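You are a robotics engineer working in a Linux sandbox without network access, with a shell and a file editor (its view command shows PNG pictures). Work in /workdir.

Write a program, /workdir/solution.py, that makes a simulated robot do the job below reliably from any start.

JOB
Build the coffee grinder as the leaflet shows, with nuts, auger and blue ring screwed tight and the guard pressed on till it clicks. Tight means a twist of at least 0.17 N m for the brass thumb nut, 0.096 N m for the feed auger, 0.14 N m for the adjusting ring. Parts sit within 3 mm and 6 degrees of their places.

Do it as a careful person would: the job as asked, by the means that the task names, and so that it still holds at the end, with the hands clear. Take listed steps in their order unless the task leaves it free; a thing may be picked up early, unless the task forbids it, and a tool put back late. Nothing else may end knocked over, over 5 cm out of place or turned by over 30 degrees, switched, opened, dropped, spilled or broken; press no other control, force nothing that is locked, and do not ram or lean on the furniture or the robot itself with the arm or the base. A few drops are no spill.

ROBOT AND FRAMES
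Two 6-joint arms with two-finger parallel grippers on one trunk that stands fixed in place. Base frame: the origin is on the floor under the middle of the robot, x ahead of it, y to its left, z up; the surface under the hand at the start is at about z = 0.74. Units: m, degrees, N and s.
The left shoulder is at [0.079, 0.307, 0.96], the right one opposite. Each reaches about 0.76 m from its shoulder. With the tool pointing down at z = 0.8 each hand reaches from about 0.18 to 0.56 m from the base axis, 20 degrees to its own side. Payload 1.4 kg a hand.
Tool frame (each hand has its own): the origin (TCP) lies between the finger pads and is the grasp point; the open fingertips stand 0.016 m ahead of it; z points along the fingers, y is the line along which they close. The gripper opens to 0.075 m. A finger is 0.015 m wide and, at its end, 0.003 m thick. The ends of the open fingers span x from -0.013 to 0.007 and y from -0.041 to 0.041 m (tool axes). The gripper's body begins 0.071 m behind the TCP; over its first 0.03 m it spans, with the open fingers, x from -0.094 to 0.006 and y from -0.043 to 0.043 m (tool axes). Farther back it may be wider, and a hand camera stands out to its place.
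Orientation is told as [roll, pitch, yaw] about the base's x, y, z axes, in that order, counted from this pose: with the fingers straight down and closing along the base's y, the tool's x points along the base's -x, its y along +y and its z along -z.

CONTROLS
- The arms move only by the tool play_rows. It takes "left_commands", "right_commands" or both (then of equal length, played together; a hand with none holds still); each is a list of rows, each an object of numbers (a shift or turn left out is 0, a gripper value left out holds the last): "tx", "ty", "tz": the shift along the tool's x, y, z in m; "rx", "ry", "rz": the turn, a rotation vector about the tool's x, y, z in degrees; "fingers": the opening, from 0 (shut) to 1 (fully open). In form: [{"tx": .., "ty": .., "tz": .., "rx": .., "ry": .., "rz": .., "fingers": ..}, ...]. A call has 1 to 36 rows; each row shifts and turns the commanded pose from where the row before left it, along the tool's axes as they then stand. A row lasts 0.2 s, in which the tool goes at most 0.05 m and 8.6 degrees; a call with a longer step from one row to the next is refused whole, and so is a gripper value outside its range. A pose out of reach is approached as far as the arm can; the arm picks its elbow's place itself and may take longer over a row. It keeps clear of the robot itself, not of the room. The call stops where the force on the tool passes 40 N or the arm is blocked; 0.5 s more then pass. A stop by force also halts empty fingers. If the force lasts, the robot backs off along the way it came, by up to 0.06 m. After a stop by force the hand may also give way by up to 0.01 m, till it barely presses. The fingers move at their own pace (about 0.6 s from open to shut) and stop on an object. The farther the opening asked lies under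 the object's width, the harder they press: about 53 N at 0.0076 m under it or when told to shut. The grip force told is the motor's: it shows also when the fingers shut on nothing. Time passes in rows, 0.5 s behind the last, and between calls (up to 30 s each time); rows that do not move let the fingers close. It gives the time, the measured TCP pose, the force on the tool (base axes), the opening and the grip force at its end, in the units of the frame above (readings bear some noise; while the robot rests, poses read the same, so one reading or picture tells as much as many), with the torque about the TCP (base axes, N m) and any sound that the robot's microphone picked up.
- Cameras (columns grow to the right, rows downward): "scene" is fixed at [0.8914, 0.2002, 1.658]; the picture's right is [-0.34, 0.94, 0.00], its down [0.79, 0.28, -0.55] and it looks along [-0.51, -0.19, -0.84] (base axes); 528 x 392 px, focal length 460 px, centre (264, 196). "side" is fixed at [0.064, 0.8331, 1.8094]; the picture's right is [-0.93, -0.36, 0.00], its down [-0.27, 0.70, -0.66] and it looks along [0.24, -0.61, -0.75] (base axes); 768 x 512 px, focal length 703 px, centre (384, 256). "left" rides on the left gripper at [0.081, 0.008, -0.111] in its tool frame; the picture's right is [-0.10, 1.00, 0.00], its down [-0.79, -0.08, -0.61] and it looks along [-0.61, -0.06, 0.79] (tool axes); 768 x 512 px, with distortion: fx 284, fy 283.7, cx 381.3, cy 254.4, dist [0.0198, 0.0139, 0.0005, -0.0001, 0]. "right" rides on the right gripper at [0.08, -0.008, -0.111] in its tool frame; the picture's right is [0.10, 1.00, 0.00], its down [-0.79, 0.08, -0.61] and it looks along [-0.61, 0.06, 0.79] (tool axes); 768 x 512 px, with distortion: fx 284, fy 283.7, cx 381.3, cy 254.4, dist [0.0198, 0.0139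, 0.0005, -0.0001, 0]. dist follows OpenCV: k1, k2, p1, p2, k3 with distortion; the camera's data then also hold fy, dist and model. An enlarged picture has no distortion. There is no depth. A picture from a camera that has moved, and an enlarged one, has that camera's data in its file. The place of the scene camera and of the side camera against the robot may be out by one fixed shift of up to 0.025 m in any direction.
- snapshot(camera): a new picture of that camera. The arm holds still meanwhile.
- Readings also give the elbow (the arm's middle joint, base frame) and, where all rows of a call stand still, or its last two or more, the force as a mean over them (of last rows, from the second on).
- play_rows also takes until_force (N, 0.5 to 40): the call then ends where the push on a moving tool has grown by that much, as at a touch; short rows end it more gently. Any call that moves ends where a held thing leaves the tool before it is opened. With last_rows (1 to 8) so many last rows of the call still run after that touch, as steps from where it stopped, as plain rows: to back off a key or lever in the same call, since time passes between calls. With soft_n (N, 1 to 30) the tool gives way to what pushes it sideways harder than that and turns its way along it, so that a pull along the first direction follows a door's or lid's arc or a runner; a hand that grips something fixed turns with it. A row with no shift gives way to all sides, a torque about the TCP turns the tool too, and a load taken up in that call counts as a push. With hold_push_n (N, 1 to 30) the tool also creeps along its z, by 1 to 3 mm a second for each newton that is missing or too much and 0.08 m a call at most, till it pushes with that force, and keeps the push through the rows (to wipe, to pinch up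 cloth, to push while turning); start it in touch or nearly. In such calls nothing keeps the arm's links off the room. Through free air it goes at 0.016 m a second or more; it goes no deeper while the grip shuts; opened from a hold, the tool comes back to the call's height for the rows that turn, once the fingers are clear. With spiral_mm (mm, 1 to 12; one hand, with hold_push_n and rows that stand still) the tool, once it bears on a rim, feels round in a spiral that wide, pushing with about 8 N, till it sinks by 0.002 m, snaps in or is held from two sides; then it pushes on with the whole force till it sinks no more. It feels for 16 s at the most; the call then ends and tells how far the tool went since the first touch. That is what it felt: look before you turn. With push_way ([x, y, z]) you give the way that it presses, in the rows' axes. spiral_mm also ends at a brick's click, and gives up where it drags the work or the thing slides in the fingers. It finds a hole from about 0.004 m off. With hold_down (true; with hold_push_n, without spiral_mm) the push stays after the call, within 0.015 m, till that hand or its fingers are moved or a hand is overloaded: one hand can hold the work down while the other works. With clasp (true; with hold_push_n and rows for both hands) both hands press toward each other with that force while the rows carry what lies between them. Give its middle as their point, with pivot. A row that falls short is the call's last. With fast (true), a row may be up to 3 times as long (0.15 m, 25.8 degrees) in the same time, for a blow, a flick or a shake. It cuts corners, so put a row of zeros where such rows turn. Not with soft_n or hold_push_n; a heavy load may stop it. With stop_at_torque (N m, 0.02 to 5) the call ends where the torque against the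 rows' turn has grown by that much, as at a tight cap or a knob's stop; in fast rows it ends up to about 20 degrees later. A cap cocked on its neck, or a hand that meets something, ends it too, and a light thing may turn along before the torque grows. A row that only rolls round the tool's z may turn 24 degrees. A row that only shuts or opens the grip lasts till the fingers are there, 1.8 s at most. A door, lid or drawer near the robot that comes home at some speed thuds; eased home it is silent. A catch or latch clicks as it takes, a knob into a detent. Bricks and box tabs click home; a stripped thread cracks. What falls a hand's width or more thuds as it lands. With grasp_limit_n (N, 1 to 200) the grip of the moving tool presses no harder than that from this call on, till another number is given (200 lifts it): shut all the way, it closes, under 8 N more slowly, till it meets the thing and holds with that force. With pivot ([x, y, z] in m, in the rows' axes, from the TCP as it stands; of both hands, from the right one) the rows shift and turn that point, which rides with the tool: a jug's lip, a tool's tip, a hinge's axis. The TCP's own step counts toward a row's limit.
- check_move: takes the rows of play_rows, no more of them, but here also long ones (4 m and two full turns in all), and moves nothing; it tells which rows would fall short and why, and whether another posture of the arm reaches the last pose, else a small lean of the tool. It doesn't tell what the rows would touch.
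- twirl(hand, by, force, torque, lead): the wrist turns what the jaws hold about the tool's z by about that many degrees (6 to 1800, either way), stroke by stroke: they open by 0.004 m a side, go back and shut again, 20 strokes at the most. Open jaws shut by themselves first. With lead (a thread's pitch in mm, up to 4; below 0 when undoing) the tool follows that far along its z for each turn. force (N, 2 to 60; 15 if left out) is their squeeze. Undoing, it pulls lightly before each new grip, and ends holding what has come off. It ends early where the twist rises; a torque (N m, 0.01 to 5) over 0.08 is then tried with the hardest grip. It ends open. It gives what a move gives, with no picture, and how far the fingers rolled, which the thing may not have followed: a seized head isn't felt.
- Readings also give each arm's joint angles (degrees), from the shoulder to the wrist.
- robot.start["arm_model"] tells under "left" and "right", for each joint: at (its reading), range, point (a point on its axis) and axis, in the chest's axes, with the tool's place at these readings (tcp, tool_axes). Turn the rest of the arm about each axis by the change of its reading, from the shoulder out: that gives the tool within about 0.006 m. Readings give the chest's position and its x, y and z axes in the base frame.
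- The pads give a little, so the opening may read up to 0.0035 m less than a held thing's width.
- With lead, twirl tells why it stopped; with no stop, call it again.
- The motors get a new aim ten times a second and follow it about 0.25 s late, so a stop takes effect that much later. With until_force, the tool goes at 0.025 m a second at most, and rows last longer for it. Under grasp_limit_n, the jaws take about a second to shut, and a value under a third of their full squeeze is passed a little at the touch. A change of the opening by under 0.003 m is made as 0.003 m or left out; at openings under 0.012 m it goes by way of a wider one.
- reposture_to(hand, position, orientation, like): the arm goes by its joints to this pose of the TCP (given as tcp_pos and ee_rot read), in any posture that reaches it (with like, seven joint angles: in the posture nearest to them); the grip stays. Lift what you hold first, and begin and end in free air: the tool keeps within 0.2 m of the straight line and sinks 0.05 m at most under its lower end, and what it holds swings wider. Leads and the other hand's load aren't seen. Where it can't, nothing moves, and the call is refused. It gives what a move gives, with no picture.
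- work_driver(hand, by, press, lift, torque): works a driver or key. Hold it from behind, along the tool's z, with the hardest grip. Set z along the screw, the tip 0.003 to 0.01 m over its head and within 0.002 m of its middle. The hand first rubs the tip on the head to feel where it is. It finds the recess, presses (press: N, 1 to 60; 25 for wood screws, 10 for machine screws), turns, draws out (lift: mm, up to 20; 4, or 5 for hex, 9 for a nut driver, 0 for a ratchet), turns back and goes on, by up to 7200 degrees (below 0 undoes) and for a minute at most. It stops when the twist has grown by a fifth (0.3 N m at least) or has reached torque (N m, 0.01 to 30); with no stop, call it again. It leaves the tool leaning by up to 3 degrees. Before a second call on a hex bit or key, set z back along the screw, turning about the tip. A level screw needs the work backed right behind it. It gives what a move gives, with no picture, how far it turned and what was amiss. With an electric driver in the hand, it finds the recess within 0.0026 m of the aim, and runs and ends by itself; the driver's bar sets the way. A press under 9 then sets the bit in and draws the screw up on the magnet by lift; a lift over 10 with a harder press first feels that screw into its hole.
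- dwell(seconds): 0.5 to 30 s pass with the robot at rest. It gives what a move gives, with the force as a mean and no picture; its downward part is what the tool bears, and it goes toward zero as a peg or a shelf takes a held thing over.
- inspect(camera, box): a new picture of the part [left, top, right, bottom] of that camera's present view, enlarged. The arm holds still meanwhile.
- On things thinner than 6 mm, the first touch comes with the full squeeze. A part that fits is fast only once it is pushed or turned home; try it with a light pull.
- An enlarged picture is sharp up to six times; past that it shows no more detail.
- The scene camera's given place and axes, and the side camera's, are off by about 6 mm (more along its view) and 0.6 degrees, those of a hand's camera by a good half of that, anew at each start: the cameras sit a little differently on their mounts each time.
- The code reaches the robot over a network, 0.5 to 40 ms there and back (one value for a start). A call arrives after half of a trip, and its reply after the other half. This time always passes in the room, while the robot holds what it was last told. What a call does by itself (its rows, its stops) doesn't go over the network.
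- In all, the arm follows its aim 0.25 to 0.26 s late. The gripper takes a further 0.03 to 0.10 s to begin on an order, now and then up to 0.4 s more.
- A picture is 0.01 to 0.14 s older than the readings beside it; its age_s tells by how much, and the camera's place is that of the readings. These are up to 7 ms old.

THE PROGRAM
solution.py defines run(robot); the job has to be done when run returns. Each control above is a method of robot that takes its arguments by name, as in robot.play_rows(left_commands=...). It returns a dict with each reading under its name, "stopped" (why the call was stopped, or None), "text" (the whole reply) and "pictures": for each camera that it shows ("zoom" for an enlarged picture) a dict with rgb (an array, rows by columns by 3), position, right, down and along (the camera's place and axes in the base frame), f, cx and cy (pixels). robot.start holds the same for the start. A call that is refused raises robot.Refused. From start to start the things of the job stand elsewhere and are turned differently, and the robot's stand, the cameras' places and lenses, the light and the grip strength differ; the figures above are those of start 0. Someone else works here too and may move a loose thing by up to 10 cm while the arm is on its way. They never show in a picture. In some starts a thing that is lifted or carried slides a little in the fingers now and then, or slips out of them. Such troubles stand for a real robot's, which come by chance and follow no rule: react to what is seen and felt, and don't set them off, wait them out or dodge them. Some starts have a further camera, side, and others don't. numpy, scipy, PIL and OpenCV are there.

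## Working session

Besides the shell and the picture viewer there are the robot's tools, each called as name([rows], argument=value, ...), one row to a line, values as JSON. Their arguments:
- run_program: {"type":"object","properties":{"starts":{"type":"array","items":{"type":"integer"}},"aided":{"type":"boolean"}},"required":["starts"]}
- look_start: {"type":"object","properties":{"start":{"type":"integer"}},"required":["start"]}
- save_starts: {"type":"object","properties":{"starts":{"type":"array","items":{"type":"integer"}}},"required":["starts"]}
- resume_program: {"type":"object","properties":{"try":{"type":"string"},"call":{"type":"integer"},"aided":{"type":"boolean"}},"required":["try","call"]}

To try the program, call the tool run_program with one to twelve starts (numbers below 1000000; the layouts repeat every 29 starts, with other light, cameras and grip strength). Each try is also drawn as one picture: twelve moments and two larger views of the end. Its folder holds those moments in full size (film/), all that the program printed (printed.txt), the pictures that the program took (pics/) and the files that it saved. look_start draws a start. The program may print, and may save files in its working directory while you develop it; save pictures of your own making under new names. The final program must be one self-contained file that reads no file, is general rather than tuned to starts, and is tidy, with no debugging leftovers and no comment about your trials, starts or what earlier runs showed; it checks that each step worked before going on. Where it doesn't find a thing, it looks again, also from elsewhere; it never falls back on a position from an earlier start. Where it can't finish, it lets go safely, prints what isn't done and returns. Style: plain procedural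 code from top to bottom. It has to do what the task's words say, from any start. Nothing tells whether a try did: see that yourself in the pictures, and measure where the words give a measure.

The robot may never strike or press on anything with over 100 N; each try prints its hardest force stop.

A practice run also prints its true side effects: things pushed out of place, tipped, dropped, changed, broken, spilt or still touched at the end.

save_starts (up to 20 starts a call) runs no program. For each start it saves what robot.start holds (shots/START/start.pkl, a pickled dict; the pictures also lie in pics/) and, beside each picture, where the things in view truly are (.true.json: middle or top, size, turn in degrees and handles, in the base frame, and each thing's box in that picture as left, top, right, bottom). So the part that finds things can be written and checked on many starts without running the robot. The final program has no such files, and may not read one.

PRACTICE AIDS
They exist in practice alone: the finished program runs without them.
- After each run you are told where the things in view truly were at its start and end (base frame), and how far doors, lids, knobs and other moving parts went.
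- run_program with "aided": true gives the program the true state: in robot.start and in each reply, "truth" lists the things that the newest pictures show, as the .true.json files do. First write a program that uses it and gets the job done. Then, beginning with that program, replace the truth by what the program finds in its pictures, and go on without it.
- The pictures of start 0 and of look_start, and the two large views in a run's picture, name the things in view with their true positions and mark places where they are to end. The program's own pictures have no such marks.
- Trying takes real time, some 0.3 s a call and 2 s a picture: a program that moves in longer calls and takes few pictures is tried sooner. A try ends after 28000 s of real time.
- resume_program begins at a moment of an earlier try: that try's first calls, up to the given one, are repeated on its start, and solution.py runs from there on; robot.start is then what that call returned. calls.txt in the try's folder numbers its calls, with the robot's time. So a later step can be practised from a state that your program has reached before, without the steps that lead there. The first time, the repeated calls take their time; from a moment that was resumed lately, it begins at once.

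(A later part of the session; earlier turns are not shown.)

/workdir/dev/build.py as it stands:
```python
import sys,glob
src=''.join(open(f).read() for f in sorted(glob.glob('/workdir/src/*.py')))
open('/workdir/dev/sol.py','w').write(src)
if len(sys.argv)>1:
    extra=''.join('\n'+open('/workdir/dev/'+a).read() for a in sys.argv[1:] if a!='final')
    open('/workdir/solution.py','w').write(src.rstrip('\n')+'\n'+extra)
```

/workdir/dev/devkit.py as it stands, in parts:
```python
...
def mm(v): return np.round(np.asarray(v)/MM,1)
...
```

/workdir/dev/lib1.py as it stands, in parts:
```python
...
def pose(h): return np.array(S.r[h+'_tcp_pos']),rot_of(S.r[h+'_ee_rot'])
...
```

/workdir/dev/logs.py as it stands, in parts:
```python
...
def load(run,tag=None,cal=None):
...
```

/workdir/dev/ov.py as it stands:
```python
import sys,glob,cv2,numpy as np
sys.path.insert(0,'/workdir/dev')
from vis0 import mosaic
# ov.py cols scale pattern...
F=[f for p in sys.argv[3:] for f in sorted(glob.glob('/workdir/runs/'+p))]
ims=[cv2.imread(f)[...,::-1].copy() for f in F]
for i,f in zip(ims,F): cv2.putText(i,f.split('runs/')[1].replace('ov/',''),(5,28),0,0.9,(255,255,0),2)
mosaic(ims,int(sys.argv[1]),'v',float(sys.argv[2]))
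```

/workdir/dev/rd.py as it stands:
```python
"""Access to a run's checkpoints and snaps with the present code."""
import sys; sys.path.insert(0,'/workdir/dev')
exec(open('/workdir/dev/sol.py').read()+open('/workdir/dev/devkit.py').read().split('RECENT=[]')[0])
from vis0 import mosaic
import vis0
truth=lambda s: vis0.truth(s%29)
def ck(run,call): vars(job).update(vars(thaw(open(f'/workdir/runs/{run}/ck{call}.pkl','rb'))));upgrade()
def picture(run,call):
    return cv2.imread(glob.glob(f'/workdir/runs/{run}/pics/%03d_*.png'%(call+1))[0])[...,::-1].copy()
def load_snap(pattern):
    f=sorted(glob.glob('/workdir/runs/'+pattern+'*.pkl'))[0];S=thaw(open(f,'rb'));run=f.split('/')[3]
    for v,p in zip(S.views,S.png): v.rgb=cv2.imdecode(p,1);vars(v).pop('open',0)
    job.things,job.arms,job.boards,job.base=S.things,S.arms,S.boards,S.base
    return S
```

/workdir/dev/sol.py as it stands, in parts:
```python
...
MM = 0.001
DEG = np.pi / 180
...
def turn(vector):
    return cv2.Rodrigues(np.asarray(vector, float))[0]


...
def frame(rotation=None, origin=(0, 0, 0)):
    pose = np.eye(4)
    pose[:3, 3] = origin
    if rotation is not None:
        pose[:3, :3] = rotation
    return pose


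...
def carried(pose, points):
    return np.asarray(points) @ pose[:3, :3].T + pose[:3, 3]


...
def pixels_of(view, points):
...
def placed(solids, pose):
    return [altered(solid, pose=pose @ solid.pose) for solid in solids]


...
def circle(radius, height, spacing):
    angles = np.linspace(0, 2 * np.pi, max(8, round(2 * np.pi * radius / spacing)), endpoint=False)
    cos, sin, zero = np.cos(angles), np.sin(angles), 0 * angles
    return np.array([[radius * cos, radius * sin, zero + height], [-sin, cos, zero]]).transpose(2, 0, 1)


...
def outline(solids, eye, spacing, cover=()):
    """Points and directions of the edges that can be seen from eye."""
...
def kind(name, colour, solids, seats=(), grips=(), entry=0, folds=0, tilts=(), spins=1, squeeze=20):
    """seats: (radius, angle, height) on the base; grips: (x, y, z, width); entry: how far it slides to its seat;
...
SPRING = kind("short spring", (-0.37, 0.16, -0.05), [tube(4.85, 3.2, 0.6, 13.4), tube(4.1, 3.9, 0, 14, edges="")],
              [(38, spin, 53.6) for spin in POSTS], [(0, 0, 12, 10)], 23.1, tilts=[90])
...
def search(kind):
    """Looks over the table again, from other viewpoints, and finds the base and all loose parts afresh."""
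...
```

```bash
cd /workdir/dev; python3 build.py >/dev/null; cat > t_sp.py <<'E'
exec(open('rd.py').read())
def draw2(view,solids_list,cols,centre,half=45,scale=5):
    c=pixels_of(view,centre);x0,y0=np.int32(c-half);im=(255*(np.clip(view.rgb,0,255)/255.)**0.7).astype(np.uint8)
    im=cv2.copyMakeBorder(im,200,200,200,200,0)[y0+200:y0+200+2*half,x0+200:x0+200+2*half]
    im=cv2.resize(im,None,fx=scale,fy=scale,interpolation=cv2.INTER_CUBIC)
    for solids,col in zip(solids_list,cols):
        p,w=outline(solids,view.pose[:3,3],0.8*MM,[])
        for q in pixels_of(view,p): cv2.circle(im,tuple(np.int32(((q-[x0,y0]+.5)*scale-.5)*16)),16,col,-1,cv2.LINE_AA,4)
    return im
def prior_of(h):
    S=load_snap(h);arm=[a for a in S.arms if a.held][0];item=arm.held
    run,c=h.split('/')[0],int(h.split('/')[-1].split('_')[0])
    l=[l for l in open(f'/workdir/runs/{run}/log.txt') if l.startswith('%d '%c) and ' held ' in l][0]
    v=[np.array(x.split(),float) for x in re.findall(r'\[([^\]]*)\]',l)]
    g0=frame(turn(-v[2]*DEG)@item.grasp[:3,:3],item.grasp[:3,3]-v[1]*MM)
    return S,arm,item,g0
def firsts(name,runs='02[89]_start*'):
    out=[]
    for r in sorted(glob.glob('/workdir/runs/'+runs)):
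        first=False
        for l in open(r+'/log.txt'):
            if ' take ' in l: first=name in l
            if ' held ' in l and first: out.append(r.split('/')[-1]+'/ov/%03d_held'%int(l.split()[0]));first=False
    return out
if __name__=='__main__':
    rows=[]
    for h in firsts('spring'):
        S,arm,item,g0=prior_of(h)
        d=mm(item.grasp[:3,3]-g0[:3,3])
        if abs(d[2])>3.5:
            print(h,d,mm(g0[:3,3]));H=S.views[0].hand
            c=carried(H@g0,item.kind.middle)
            rows.append(np.vstack([draw2(v,s,[(0,255,0),(255,0,0)],c,36,5) for v,s in [(S.views[0],[]),(S.views[0],[placed(SPRING.solids,H@g0),placed(SPRING.solids,H@item.grasp)]),(S.views[1],[placed(SPRING.solids,H@g0),placed(SPRING.solids,H@item.grasp)])]]))
    cv2.imwrite('/workdir/pics/v.png',np.hstack(rows)[...,::-1])
E
rm -f ../pics/v.png; python3 t_sp.py
```

```text
028_start108/ov/903_held [ 3.1  0.  -5.4] [ 4.6  0.  19.4]
029_start131/ov/741_held [-2.3  0.   4.6] [ 1.7 -0.  17.6]
029_start131/ov/779_held [-2.   0.2  3.9] [ 6.  0. 17.]
029_start134/ov/758_held [ 3.2 -0.1 -4.5] [ 3.2 -0.  19. ]
029_start139/ov/711_held [ 1.2 -0.3 -5.7] [ 2.2  0.  21.1]
029_start139/ov/828_held [ 1.7 -0.2 -5. ] [ 1.8  0.  18.5]
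```

View /workdir/pics/v.png

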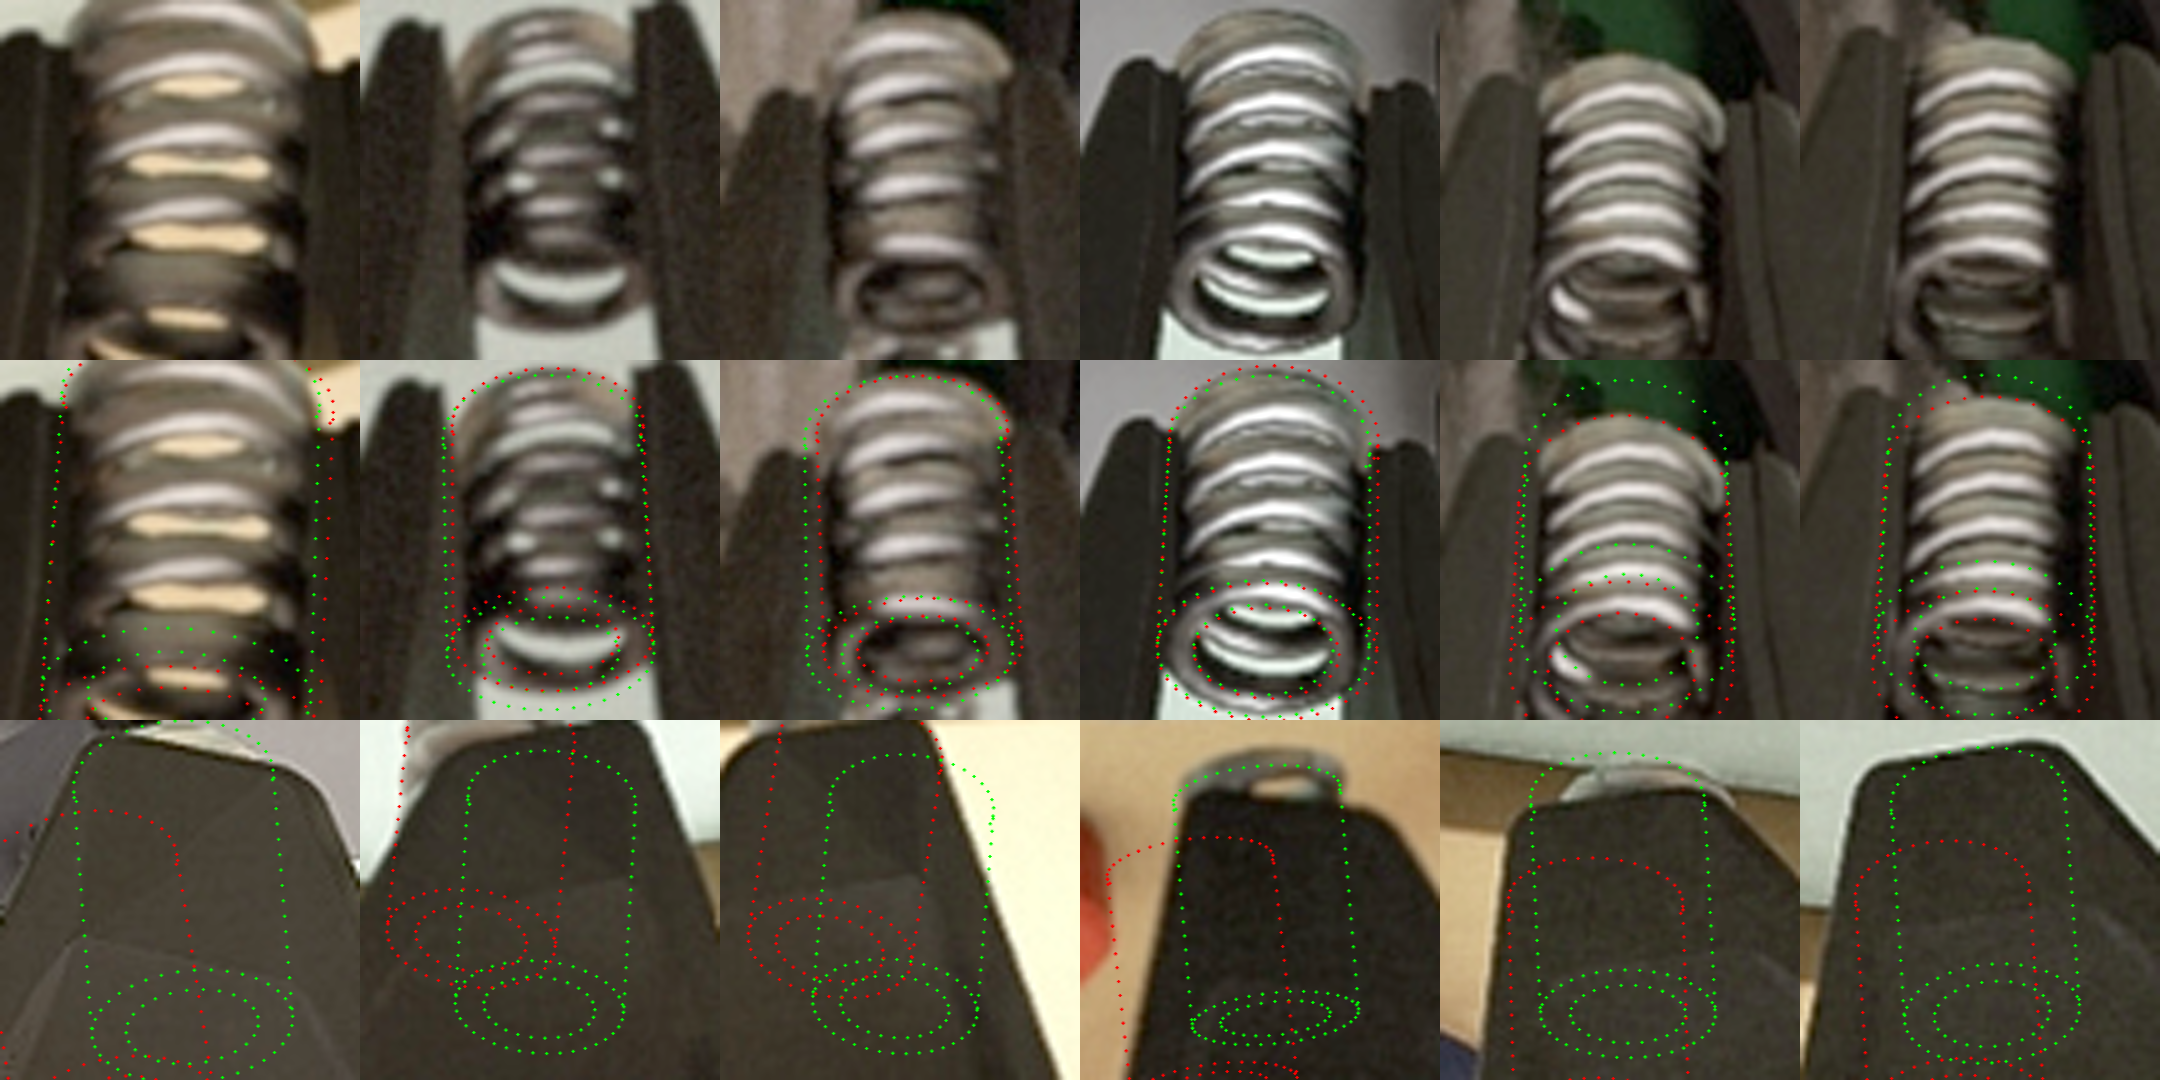

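```bash
cd /workdir; python3 - <<'E'
import glob,re,numpy as np,collections
np.set_printoptions(precision=1,suppress=True,linewidth=200)
D=collections.defaultdict(list);A=collections.defaultdict(list)
for r in sorted(glob.glob('runs/02[89]_start*')):
    first=False;n=0;k=None
    for l in open(r+'/log.txt'):
        m=re.search(r' take (.*?) [lr] c',l)
        if m: k=m.group(1);first=True;n=0
        if ' held ' in l and first:
            v=[np.array(x.split(),float) for x in re.findall(r'\[([^\]]*)\]',l)];D[k].append(v[1]);first=False
            if abs(v[1][2])>3.4 and 'spring' not in k: print(r[-8:],l.split()[0],k,v[1],v[2],l.split()[4])
        if ' entered ' in l:
            n+=1
            if 'True' in l: A[k].append(n)
for k,v in D.items(): v=np.array(v);print(k,len(v),'med',np.median(v,0),'std',v.std(0),'attempts',np.bincount(A[k])[1:])
E
cat src/50_plan.py | sed -n 95,290p
```

```text
HOVER = 5 * MM


def grasp_table(kind):
    """Tool poses in a part's axes by grip, spin and lean; each grip's width and how little it is liked."""
    table, widths, dislike = [], [], []
    for rank, grip in enumerate(kind.grips):
        for bite in BITES:
            table.append(GRASP_TURNS.copy())
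            table[-1][..., :3, 3] = grip[:3] - GRASP_TURNS[..., :3, 2] * (TIP - bite)
            widths.append(grip[3])
            dislike.append(2 * min(rank, 2) + 4 * MM / bite)
    return np.array(table), widths, np.array(dislike)


def strain(arm, poses, width, rise, margin=0.0):
    """What it costs to stand at each pose and to rise from it; infinite where that can't be done."""
    cost = np.full(poses.shape[:-2], np.inf)
    down = poses[..., 2, 2] < -0.4
    poses = poses[down]
    lowest = (poses[:, 2, :3] @ gripper_corners(width + SPARE).T + poses[:, 2, 3:]
             - np.tile([0, 0, 2, 8, 8, 8, 8, 8, 8, 8], 2) * MM).min(1)
    joints, room = postures(arm, poses)
    room = np.minimum(room, postures(arm, frame(None, UP * rise) @ poses)[1]) - margin
    lowest -= np.where(beside_boards(poses[:, :3, 3] + poses[:, :3, 2] * TIP) < -6 * MM, BOARD, TABLE)
    lean = np.arccos(np.clip(-poses[:, 2, 2], -1, 1))
    own = (lean / (30 * DEG)) ** 2 + (lean / (12 * DEG) - 1.8).clip(0, 1.6) ** 2 + ((joints[:, 4] - np.pi / 2) / (25 * DEG)) ** 2
    own += (joints[:, 5] / (80 * DEG)) ** 2 + 1.5 * np.exp(-room.clip(0) / (8 * DEG)) + 0.8 * poses[:, 2, 0]
    cost[down] = np.where((room > 0) & (lowest > 0.5 * MM), own + np.exp(-lowest.clip(0) / (2 * MM)), np.inf)
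    return cost


def cloud_near(point, skip):
    clouds = [carried(item.pose, item.kind.hull) for item in things() + job.fittings
              if item is not skip and flat_length(centre_of(item) - point) < 0.16 + item.kind.radius]
    rim = grid(point - 0.05, point + 0.05, 3 * MM, BOARD - 1 * MM).reshape(-1, 3)
    rim = rim[np.abs(beside_boards(rim) + 4 * MM) < 4 * MM]
    cloud = np.concatenate(clouds + [rim, job.clutter[flat_length(job.clutter - point) < 0.16], [UP * 9]])
    return cloud[(flat_length(cloud - point) < 0.06) | (np.arange(len(cloud)) % 3 == 0)]


def room_at(pose, opening, cloud):
    return clearance([gripper(pose, opening)], cloud).min()


def cramp(pose, width, cloud, own):
    """What the nearness of other things adds to a pick's cost."""
    room = np.inf
    for rise, spare in ((0, SPARE), (0, 2 * MM), (8 * MM, SPARE), (22 * MM, SPARE)):
        at = shifted(pose, UP * rise)
        room = min(room, room_at(at, width + spare, own) + (1 if rise or spare == SPARE else 4) * MM)
        if room > 1.5 * MM:
            room = min(room, room_at(at, width + spare, cloud))
        if room < 1.5 * MM:
            return np.inf
    return 3 * np.exp(-(room - 1.5 * MM) / (1.5 * MM))


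def stop_height(pose, width, cloud, most):
    """How far above its seat a part has to be let go for the fingers to keep clear."""
    def clear(stop):
        return all(room_at(shifted(pose, UP * (stop + rise)), width + spare, cloud) > 1 * MM
                   for rise, spare in ((0, 5 * MM), (0, 0), (6 * MM, 5 * MM), (20 * MM, 5 * MM)))

    if clear(0):
        return 0.0
    if most <= 0 or not clear(most):
        return np.inf
    low, high = 0.0, most
    while high - low > 0.7 * MM:
        low, high = (low, (low + high) / 2) if clear((low + high) / 2) else ((low + high) / 2, high)
    return high


def plan_with(arm, item, goal, entry, slants, bound):
    """The arm's best way to take a thing to goal, which it may reach turned as its folds allow, and slanted."""
    kind, folds = item.kind, item.kind.folds or len(SPINS)
    table, widths, dislike = grasp_table(kind)
    picks, places = item.pose @ table, goal @ table
    pick = np.array([strain(arm, poses, width, 30 * MM) for poses, width in zip(picks, widths)]) + dislike[:, None, None]
    if not np.isfinite(pick).any():
        return None
    place = np.array([strain(arm, poses, width, entry + 20 * MM, 3 * DEG) for poses, width in zip(places, widths)])
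    for bad_arm, bad in item.refused:
        if bad_arm is arm:
            pick += 4 * (dot(picks[..., :3, 0], bad[:3, 0]) > 0.94)
    own, around, there = carried(item.pose, kind.hull), cloud_near(centre_of(item), item), cloud_near(goal[:3, 3], item)
    picked, stops, best = set(), {}, None
    for _ in range(1500):
        best_pick, best_place = [costs.reshape(len(table), folds, -1, len(LEANS)).min(1) for costs in (pick, place)]
        total = np.array([best_pick + np.roll(best_place, -step, 2) + step ** 2 / 2 for step in slants])
        which, grip, spin, lean = np.unravel_index(total.argmin(), total.shape)
        if total.min() >= bound:
            break
        period, end_lean = len(SPINS) // folds, (lean + slants[which]) % len(LEANS)
        start = grip, spin + period * pick[grip, spin::period, lean].argmin(), lean
        end = grip, spin + period * place[grip, spin::period, end_lean].argmin(), end_lean
        before = pick[start] + place[end]
        if start not in picked:
            picked.add(start)
            pick[start] += cramp(picks[start], widths[grip], around, own)
        if end not in stops and np.isfinite(pick[start]):
            stops[end] = stop_height(places[end], widths[grip], there, entry - 3 * MM)
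            place[end] += 1.2 * np.sqrt(stops[end] / (20 * MM))
        cost = total.min() + pick[start] + place[end] - before
        if cost < bound:
            bound = cost - 0.8
            best = Record(arm=arm, cost=cost, pick=picks[start], place=places[end], width=widths[grip],
                          stop=stops[end], grasp=inverse(table[start]))
    return best


def plan(item, goal, entry=0.0, slants=(0,)):
    best = None
    for arm in sorted(job.arms, key=lambda arm: span(arm, centre_of(item))):
        if max(span(arm, centre_of(item)), span(arm, goal[:3, 3])) < 0.7 + item.kind.radius / 2:
            best = plan_with(arm, item, goal, entry, slants, best.cost if best else np.inf) or best
    return best


def cheapest(ways):
    return min(filter(None, ways), key=lambda way: way.cost, default=None)


def plan_move(item, goal):
    """The best way to set a part down at goal. One that is tipped on the way may be let go aslant, a spring on either end."""
    home, ways = item.pose, []
    tipped = abs(slant(home) - slant(goal)) > 30 * DEG
    for flip in (0, np.pi) if tipped and item.kind is SPRING else (0,):
        item.pose = home @ turned(np.eye(4), [flip, 0, 0], item.kind.middle)
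        ways.append(plan(item, goal, slants=range(-4, 5) if tipped else (0,)))
    item.pose = home
    return cheapest(ways)


def free_room(skip, zone=None):
    """A map of the distance to the nearest other thing, and one of the distance to a step or the edge of the work area."""
    taken = np.zeros(job.table.shape, bool) if zone is None else zone.copy()
    for item in things() + job.fittings:
        if item is not skip:
            taken[cell_of(carried(item.pose, item.kind.hull))] = True
    beside = beside_boards(job.cells)
    even = (beside < 0) | ((beside > 4 * MM) & between_boards(job.cells) & (cv2.erode(job.table, np.ones((25, 25))) > 0))
    return [cv2.distanceTransform(np.uint8(mask), cv2.DIST_L2, 5) * 4 * MM for mask in (~taken, even)]


def cell_of(points):
    index = np.int32(np.rint((points - job.cells[0, 0])[..., :2] / (4 * MM)))
    return tuple(np.moveaxis(np.clip(index, 0, np.array(job.table.shape) - 1), -1, 0))


def free_places(item, turns, nearest, zone):
    """Poses, turned as given, in which a part could be set down: handy for either hand or for both."""
    kind, cells = item.kind, job.cells[::2, ::2].reshape(-1, 3)
    gap, even = free_room(item, zone)
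    cells = cells[(gap[cell_of(cells)] > 14 * MM) & (even[cell_of(cells)] > 10 * MM) & (cells[:, 0] > nearest - 0.04)]
    spans = [np.maximum(flat_length(cells - arm.square[0]), nearest) for arm in job.arms]
    poses = []
    for rotation in turns:
        hull = (kind.hull - kind.middle) @ rotation.T
        foot = hull[hull[:, 2] < hull[:, 2].min() + 0.5 * MM]
        room = gap[cell_of(cells[:, None] + hull[::len(hull) // 60 + 1])].min(1)
        fits = (room > 11 * MM) & (even[cell_of(cells[:, None] + foot[::len(foot) // 30 + 1])].min(1) > 7 * MM)
        dislike = 2.5 * np.maximum(30 * MM - room, 0) + 0.1 * flat_length(cells - centre_of(item))
        for k in {np.argmin(np.where(fits, cost + dislike, np.inf)) for cost in (*spans, np.maximum(*spans))}:
            if fits[k]:
                middle = np.array([*cells[k, :2], ground_height(cells[k]) - hull[:, 2].min()])
                poses.append(frame(rotation, middle - rotation @ kind.middle))
    return poses


def plan_staging(item, number, bound, zone=None):
    """The best way to set a part down somewhere else first, if all in all that costs less than bound.
    One that can't be stood up from where it lies is laid down more handily."""
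    kind, home, best = item.kind, item.pose, None
    fallen, yaws = slant(home) > 30 * DEG, [turn(UP * yaw * DEG) for yaw in range(0, 360, 45)]
    standing = free_places(item, yaws[:{0: 1, 1: 8, 3: 3}[kind.folds]], 0.45 if fallen else 0.34, zone)
    lying = free_places(item, [yaw @ turn([0, np.pi / 2, 0]) for yaw in yaws], 0.34, zone) if fallen else []
    for places in (standing, lying):
        options = []
        for pose in places:
            item.pose = pose
            if places is lying:
                onward = cheapest(plan_move(item, goal) for goal in standing)
            else:
                onward = plan(item, seat_of(kind, number), kind.entry) if zone is None else None
            options.append((onward.cost if onward else 30 + 10 * min(span(arm, pose[:3, 3]) for arm in job.arms), pose))
        item.pose = home
        for onward, pose in sorted(options, key=lambda option: option[0]):
            way = plan_move(item, pose) if onward + 1.5 < bound else None
            if way and onward + 1 + 0.3 * way.cost < bound:
                bound, best = onward + 1 + 0.3 * way.cost, way
        if np.isfinite(bound):
            break
    return bestTraceback (most recent call last):
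  File "<stdin>", line 10, in <module>
IndexError: list index out of range
```

```bash
cd /workdir; cat > dev/st_en.py <<'E'
import glob,re,sys,numpy as np,collections
np.set_printoptions(precision=1,suppress=True,linewidth=200)
D=collections.defaultdict(list);A=collections.defaultdict(list);E=collections.defaultdict(list)
for r in sorted(glob.glob('/workdir/runs/%s_start*'%sys.argv[1])):
    first=False;n=0;k=None
    for l in open(r+'/log.txt'):
        m=re.search(r' take (.*?) [lr] c',l)
        if m: k=m.group(1);first=True;n=0
        if ' held ' in l and 'views' in l and first:
            v=[np.array(x.split(),float) for x in re.findall(r'\[([^\]]*)\]',l)];D[k].append(v[1]);first=False
            if abs(v[1][2])>3.4: print(r[-8:],l.split()[0],k,v[1],v[2],l.split()[4])
        if ' entered ' in l:
            n+=1
            if 'True' in l:
                A[k].append(n);e=np.array(re.findall(r'\[([^\]]*)\]',l)[0].split(),float);E[k].append((round(np.hypot(*e[:2]),1),round(float(l.split()[-1])-e[2],1)))
for k,v in D.items(): v=np.array(v);print(k,len(v),'med',np.median(v,0),'std',v.std(0),'attempts',np.bincount(A[k])[1:],'worst',[tuple(map(float,x)) for x in sorted(E[k])[-5:]])
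E
python3 dev/st_en.py '02[89]'; sed -n 1,94p src/50_plan.py; cat src/25_move.py
```

```text
start106 547 felt washer [-0.4 -0.3  4.9] [-0.2 -3.8  0. ] 0.38
start108 903 short spring [ 3.1  0.  -5.4] [-0.3  4.1  0.3] 0.50
start109 1361 hopper gasket [ 2.9  0.4 -5.6] [-1.5  0.4  0.6] 0.15
_start90 971 ring burr [0.4 0.1 5.6] [-0.1 -1.   0.1] 0.74
start131 741 short spring [-2.3 -0.   4.6] [-0.8  2.   0.7] 0.64
start131 779 short spring [-2.   0.2  3.9] [ 0.3  3.6 -0.3] 0.62
start134 758 short spring [ 3.2 -0.1 -4.5] [-0.1  1.5  0. ] 0.50
start139 711 short spring [ 1.2 -0.3 -5.7] [-0.7 -1.5  0.1] 0.75
start139 828 short spring [ 1.7 -0.2 -5. ] [-0.3  0.   0.1] 0.72
start142 588 cone burr [-2.7  0.3  5.1] [ 0.  -0.1  0. ] 0.48
drive gear 24 med [-0.6  0.2  0.4] std [0.3 0.1 0.5] attempts [24] worst [(1.0, 6.7), (1.0, 7.8), (1.2, 7.6), (1.3, 8.1), (1.8, 6.3)]
grinding chamber 24 med [-0.6  0.  -0.1] std [0.8 1.  1.1] attempts [22  1  0  1] worst [(1.6, 5.8), (1.6, 6.6), (1.6, 8.8), (1.9, 9.1), (2.2, 8.1)]
brass thumb nut 48 med [-0.6  0.1  0.4] std [0.7 0.2 0.8] attempts [45  1] worst [(0.9, 5.0), (1.0, 5.5), (1.3, 5.8), (1.5, 5.1), (2.8, 4.1)]
felt washer 20 med [-0.7  0.1  0.9] std [0.5 0.1 1.1] attempts [19  1] worst [(0.9, 6.9), (0.9, 8.4), (1.0, 6.1), (1.1, 10.2), (1.3, 7.2)]
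paddle wheel 20 med [-0.4  0.1  0.6] std [0.3 0.1 0.3] attempts [20] worst [(0.7, 5.7), (0.8, 5.8), (0.9, 4.9), (1.0, 6.0), (1.4, 6.1)]
cone burr 20 med [-0.7  0.2  1. ] std [1.  0.2 1.3] attempts [19  0  0  1] worst [(1.4, 6.2), (1.4, 11.2), (1.5, 6.8), (1.5, 7.8), (1.7, 5.4)]
feed auger 19 med [-0.5  0.2  0.3] std [0.6 0.2 0.7] attempts [17  1  1] worst [(1.5, 6.0), (1.5, 7.0), (1.6, 4.7), (1.6, 6.5), (2.1, 4.8)]
short spring 58 med [-0.3  0.   0.2] std [1.1 0.1 1.9] attempts [48  5  1  1  2] worst [(2.2, 12.2), (2.5, 7.7), (3.1, 8.3), (3.5, 6.7), (4.0, 8.2)]
burr carrier 18 med [-0.2  0.1 -0.6] std [1.1 0.1 0.6] attempts [17  1] worst [(1.2, 7.7), (1.3, 6.9), (1.4, 7.6), (1.6, 6.9), (1.9, 8.3)]
ring burr 18 med [-0.3  0.2 -0.2] std [0.5 0.1 1.5] attempts [18] worst [(1.7, 6.3), (1.7, 7.4), (1.8, 4.9), (1.8, 8.0), (2.0, 8.0)]
adjusting ring 18 med [-0.3  0.1  0.2] std [0.6 0.1 0.7] attempts [18] worst [(0.7, 4.6), (0.8, 4.2), (0.8, 4.8), (0.9, 4.5), (1.0, 4.2)]
hopper gasket 20 med [-0.6  0.2  0.4] std [0.9 0.1 1.7] attempts [19] worst [(1.3, 4.4), (1.3, 4.6), (1.3, 5.0), (1.8, 5.8), (2.0, 4.5)]
finger guard 17 med [0.  0.1 0.2] std [2.2 0.1 1.2] attempts [15] worst [(0.8, 4.7), (0.8, 5.6), (0.9, 5.0), (1.0, 4.8), (2.7, 10.4)]


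# ---------------------------------------------------------------- getting about

def things():
    held = [arm.held for arm in job.arms]
    return [item for item in job.things if item not in held]


def other(arm):
    return job.arms[arm is job.arms[0]]


def floor_under(points):
    """The height of the tallest thing within a finger's length of each point, the robot's own stand included."""
    floor = np.maximum(BOARD + 20 * MM, 0.84 - 6 * np.maximum(points[..., 0] - 0.15, 0))
    for item in things():
        top = (item.kind.hull[::5] @ item.pose[2, :3]).max() + item.pose[2, 3]
        floor = np.maximum(floor, top - 2 * np.maximum(flat_length(points - centre_of(item)) - item.kind.radius - 0.03, 0))
    return floor


def hand_points(arm, pose):
    points = gripper_corners(arm.opening)
    if arm.held:
        points = np.concatenate([points, carried(arm.held.grasp, arm.held.kind.hull[::15])])
    return carried(pose, points)


def headroom(arm, pose):
    points = hand_points(arm, pose)
    return np.min(points[:, 2] - floor_under(points))


def arm_points(arm, joints):
    pose, points, _ = chain(arm, joints)
    return np.concatenate([hand_points(arm, pose), points[3:], [(points[2] + points[3]) / 2]])


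def arms_apart(arm, joints, rival_joints):
    return np.linalg.norm(arm_points(arm, joints)[:, None] - arm_points(other(arm), rival_joints), axis=-1).min()


def park(arm):
    travel(arm, tool_pose([0.25, arm.side * 0.42, 0.95], 0), polite=False, pace=2)


def travel(arm, goal, opening=None, polite=True, pace=1):
    """Goes to a pose by the joints, with the shoulder raising the hand over all that lies between."""
    start, end = true_joints(arm), nearest_joints(arm, [goal])[0]
    path = np.linspace(start, end, 9)
    for joints in path:
        for _ in range(8):
            pose, points, _ = chain(arm, joints)
            missing = 18 * MM - headroom(arm, pose)
            if missing < 2 * MM:
                break
            joints[1] -= missing / flat_length(pose[:3, 3] - points[1])
    if polite and min(arms_apart(arm, joints, true_joints(other(arm))) for joints in [*path, end]) < 0.09:
        park(other(arm))
    follow(arm, [*path, end], opening, learn=True, pace=pace)


def descend_to(arm, goal, opening=None):
    """Travels to a pose that lies among other things, the last of the way straight down."""
    missing = 18 * MM - headroom(arm, goal)
    travel(arm, shifted(goal, UP * missing * (missing > 6 * MM)), opening, pace=2 - 0.5 * bool(arm.held))
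    if missing > 6 * MM:
        follow(arm, nearest_joints(arm, [shifted(goal, UP * height) for height in np.linspace(missing, 0, 5)[1:]]), learn=True)


def viewpoints(arm, point, yaw, distances, leans):
    """Poses with the fingers pointing at point, first those most nearly along yaw (from the arm's own bearing)."""
    for distance in distances:
        for share in (1, 0.7, 0.4, 0):
            for lean in leans:
                pose = tool_pose(point, bearing(arm, point) + share * yaw, lean * DEG) @ frame(None, -UP * distance)
                if postures(arm, pose)[1] > 0 and headroom(arm, pose) > 10 * MM:
                    yield pose


def viewpoint(arm, point, yaw, distance):
    for pose in viewpoints(arm, point, yaw, distance + np.array([0, 0.04, 0.09]), (20, 30, 10, 40, 0, 50, -10)):
        return pose
    raise Failed("the %s hand finds no place to look from" % arm.name)


# ---------------------------------------------------------------- choosing grasps

SPINS = np.arange(0, 360, 5) * DEG
LEANS = np.arange(-180, 180, 5) * DEG
GRASP_TURNS = np.array([[tool_pose([0, 0, 0], spin, lean) for lean in LEANS] for spin in SPINS])
BITES = (7 * MM, 5 * MM, 3 * MM, 1.5 * MM)
SPARE = 9 * MM

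# ---------------------------------------------------------------- moving

def take_readings(reply):
    for arm in job.arms:
        axes = Rotation.from_euler("xyz", reply[arm.name + "_ee_rot"], degrees=True).as_matrix() @ TOOL_DOWN
        angles = np.radians(reply[arm.name + "_joint angles"])[JOINTS]
        track_joints(arm, frame(axes, reply[arm.name + "_tcp_pos"]), angles, 0.04 * DEG)
        arm.opening = reply[arm.name + "_opening"]
        arm.force = np.array(reply[arm.name + "_wrist_force"])
        arm.torque = np.array(reply[arm.name + "_torque"])
    job.clicked |= any(sound in str(reply.get("heard")) for sound in ("snap", "click"))
    job.reply = reply


def anchor(arm):
    """Rows are steps from the last command, so after a stop that command is set afresh to where the arm stands."""
    for _ in range(2):
        arm.aim, arm.push = arm.joints.copy(), np.zeros(3)
        pose = inverse(arm.stand) @ chain(arm, arm.aim)[0]
        angles = Rotation.from_matrix(pose[:3, :3] @ TOOL_DOWN).as_euler("xyz", degrees=True)
        try:
            take_readings(job.robot.reposture_to(hand=arm.name, position=pose[:3, 3].tolist(), orientation=angles.tolist(),
                                                 like=np.insert(arm.aim / DEG, 2, 0).tolist()))
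        except job.robot.Refused:
            return
        if not job.reply["stopped"]:
            return


def send(arm, aims, opening=None, pace=1, may_stop=False, **options):
    """Plays motor aims as rows. Tells whether they were stopped, which is a mishap unless may_stop is set."""
    rows, pose = [], chain(arm, arm.aim)[0]
    for aim in aims:
        goal = chain(arm, aim)[0]
        step = inverse(pose) @ goal
        count = int(max(norm(step[:3, 3]) / 0.048, norm(turn_vector(step[:3, :3])) / (8.4 * DEG)) / pace) + 1
        for later in [between(pose, goal, k / count) for k in range(1, count + 1)]:
            step, pose = inverse(pose) @ later, later
            values = np.concatenate([step[:3, 3], turn_vector(step[:3, :3]) / DEG])
            rows.append(dict(zip(("tx", "ty", "tz", "rx", "ry", "rz"), values.tolist())))
    if opening is not None:
        rows[0]["fingers"] = float(np.clip(opening / OPEN, 0, 1))
    if pace > 1:
        options["fast"] = True
        rows += [{"tx": 0.0}] * 2
    for first in range(0, len(rows), 36):
        reply = job.robot.play_rows(**{arm.name + "_commands": rows[first:first + 36]}, **options)
        take_readings(reply)
        if reply["stopped"] or "out of reach" in reply["text"]:
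            for each in job.arms:
                anchor(each)
            if may_stop:
                return True
            raise Failed("the %s arm stopped: %s" % (arm.name, reply["stopped"] or "out of reach"))
    arm.aim = aims[-1].copy()
    return False


def set_fingers(arm, opening, force=200):
    send(arm, [arm.aim], opening, grasp_limit_n=force)


def follow(arm, path, opening=None, push=0 * UP, learn=False, pace=1, **options):
    """Moves through true joint angles. Each aim leads by what friction takes, and by what the push (N) needs."""
    now = true_joints(arm)
    path = np.array([now, *path])
    poses = np.array([chain(arm, joints)[0] for joints in path])
    lengths = [max(norm(step[:3]) / 0.03, norm(step[3:]) / (5.5 * DEG), 1e-6) / pace
               for step in map(pose_error, poses[1:], poses[:-1])]
    marks = np.concatenate([[0], np.cumsum(lengths)])
    share = np.linspace(0, 1, int(marks[-1]) + 4)[1:]
    path = np.array([np.interp(share * share * (3 - 2 * share) * marks[-1], marks, column) for column in path.T]).T
    aims, last, way = [], now, np.zeros(6)
    for k, joints in enumerate(path):
        coming = path[min(k + 2, len(path) - 1)] - last
        way = np.where(np.abs(coming) > 0.5 * LEAST, np.sign(coming), way)
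        last = np.where(way != 0, joints, last)
        lead = np.select([way < 0, way > 0], [-arm.lag[0] - PLAY, arm.lag[1] + PLAY], arm.play + (arm.lag[1] - arm.lag[0]) / 2)
        aim = motor_joints(arm, last) + lead
        pose, points, axes = chain(arm, joints)
        force = arm.push + (push - arm.push) * min((k + 1) / 3, 1)
        aims.append(aim + jacobian(carried(pose, UP * TIP), points, axes)[:3].T @ force / STIFFNESS)
    arm.push = push
    stopped = send(arm, aims, opening, pace, **options)
    if learn:
        went, ways = true_joints(arm) - now, np.array([[-1], [1]])
        seen = ways * (arm.aim - arm.joints) + 0.2 * DEG * (np.abs(went) < 0.3 * LEAST)
        rate = 0.5 if np.abs(went).max() < 3 * DEG else 0.15
        arm.lag = np.clip(arm.lag + rate * (way == ways) * np.clip(seen - arm.lag, -LAG, LAG), 0.2 * LAG, 2.2 * LAG)
    return stopped


def nearest_joints(arm, poses):
    return np.clip(postures(arm, np.array(poses))[0], *(arm.range + [1.5 * DEG, -1.5 * DEG]).T + arm.offset)


def joint_path(arm, poses):
    if postures(arm, np.array(poses))[1].min() < -5 * DEG:
        raise Failed("a move is out of the %s arm's reach" % arm.name)
    return nearest_joints(arm, poses)


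def glide(arm, goal, **options):
    """A straight move."""
    start = hand_pose(arm)
    return follow(arm, joint_path(arm, [between(start, goal, share) for share in (0.25, 0.5, 0.75, 1)]), **options)


def settle(arm, goal, point, weight, tries=5):
    """Nudges as few joints as will do until the tool stands at goal. The error that counts is weight times the
    shift of point (tool axes) and the turn; it is to get below 1."""
    choices = (np.arange(1, 64)[:, None] >> np.arange(6)) & 1 > 0
    for attempt in range(tries + 1):
        now = true_joints(arm)
        pose, points, axes = chain(arm, now)
        error = weight @ pose_error(goal @ frame(None, point), pose @ frame(None, point))
        if norm(error) < 1 or attempt == tries:
            return norm(error)
        slope, options = weight @ jacobian(carried(pose, point), points, axes), []
        for moving in choices:
            step = np.zeros(6)
            some = slope[:, moving]
            step[moving] = np.linalg.solve(some.T @ some + np.eye(moving.sum()) / (4 * DEG) ** 2, some.T @ error)
            step = np.sign(step) * np.maximum(np.abs(step), LEAST)
            options.append((norm(error - slope @ step) ** 2 + ((slope * SCATTER * moving) ** 2).sum(), step))
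        follow(arm, [now + min(options, key=lambda option: option[0])[1]], learn=True)


def tolerance(level_mm, height_mm, tilt, spin):
    return np.diag(1 / np.array([level_mm * MM, level_mm * MM, height_mm * MM, tilt * DEG, tilt * DEG, spin * DEG]))
```

```bash
cd /workdir; rm -f pics/v.png; python3 dev/ov.py 2 0.8 '029_start100/ov/464_*.jpg' '029_start100/ov/477_*.jpg' '029_start100/ov/492_*.jpg' '029_start100/ov/499_*.jpg'; python3 - <<'E'
import pickle,numpy as np
np.set_printoptions(precision=1,suppress=True,linewidth=200)
M=pickle.load(open('runs/029_start100/moves.pkl','rb'))
for m in M:
    if 470<=m[0]<=475 or 487<=m[0]<=497: print(m[0],m[1],'aim',np.degrees(m[3]),'j',np.degrees(m[4]),'F',m[5],'op %.1f'%(m[7]*1000),m[8])
E
```

```text
470 left aim [21.8 55.1 59.  49.7 90.1 -0.6] j [21.8 56.7 58.9 49.8 90.1 -0.4] F [ 0.7 -0.8 -1.4] op 22.7 brass thumb nut
471 left aim [21.8 54.8 59.  49.7 90.1 -0.6] j [21.8 56.1 59.  49.6 90.1 -0.4] F [ 2.4 -0.7 -1.1] op 22.7 brass thumb nut
472 left aim [21.7 58.2 59.2 49.6 90.1 -0.6] j [21.8 57.1 59.2 49.7 90.1 -0.4] F [-0.4  0.6  1.1] op 22.7 brass thumb nut
473 left aim [21.8 58.4 59.3 49.6 90.1 -0.5] j [21.9 57.1 59.7 49.4 90.1 -0.4] F [-2.9  0.7  3.6] op 22.7 brass thumb nut
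474 left aim [21.9 58.3 59.9 49.3 90.2 -0.5] j [21.9 57.1 59.7 49.4 90.1 -0.4] F [-0.2  0.4  2.9] op 22.7 brass thumb nut
475 left aim [21.8 56.6 59.9 49.3 90.1 -0.6] j [21.9 57.1 59.6 49.6 90.1 -0.4] F [-0.9  1.  -0.9] op 22.7 brass thumb nut
487 left aim [21.7 58.1 57.  51.3 90.1  0.8] j [21.8 57.  57.7 50.9 90.1  0.9] F [-0.6  0.8 -0.6] op 22.7 brass thumb nut
488 left aim [21.7 56.8 57.9 50.8 90.1  1.7] j [21.8 57.  57.9 50.8 90.1  1.2] F [ 0.  -0.7  0.1] op 22.7 brass thumb nut
489 left aim [21.8 59.3 58.1 50.8 90.1  1.1] j [21.8 58.  58.  50.7 90.1  1.2] F [-2.6  0.2  1.6] op 22.7 brass thumb nut
490 left aim [21.8 57.8 58.2 50.6 90.1  1.1] j [21.9 57.9 58.  50.8 90.1  1.2] F [0.9 0.  0.3] op 22.7 brass thumb nut
493 left aim [21.8 57.8 58.9 49.2 90.2  1.1] j [21.8 57.9 58.2 50.5 90.1  1.2] F [-1.6  0.5  1.7] op 22.7 brass thumb nut
494 left aim [21.8 57.7 58.4 50.4 90.1  1.1] j [21.8 57.8 58.2 50.6 90.1  1.2] F [ 0.   0.2 -0.4] op 22.7 None
495 left aim [21.8 57.7 58.4 50.4 90.1  1.1] j [21.9 57.8 58.2 50.6 90.1  1.2] F [-1.7  0.5 -0.7] op 29.7 None
496 left aim [21.8 54.6 52.1 58.6 90.1  1.1] j [21.8 55.8 52.6 58.1 90.1  1.1] F [ 0.3 -0.2 -0.1] op 29.7 None
497 left aim [21.8 54.6 52.1 58.6 90.1  1.1] j [21.8 55.6 52.6 58.1 90.1  1.1] F [ 0.7 -1.4  0.3] op 74.9 None
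```

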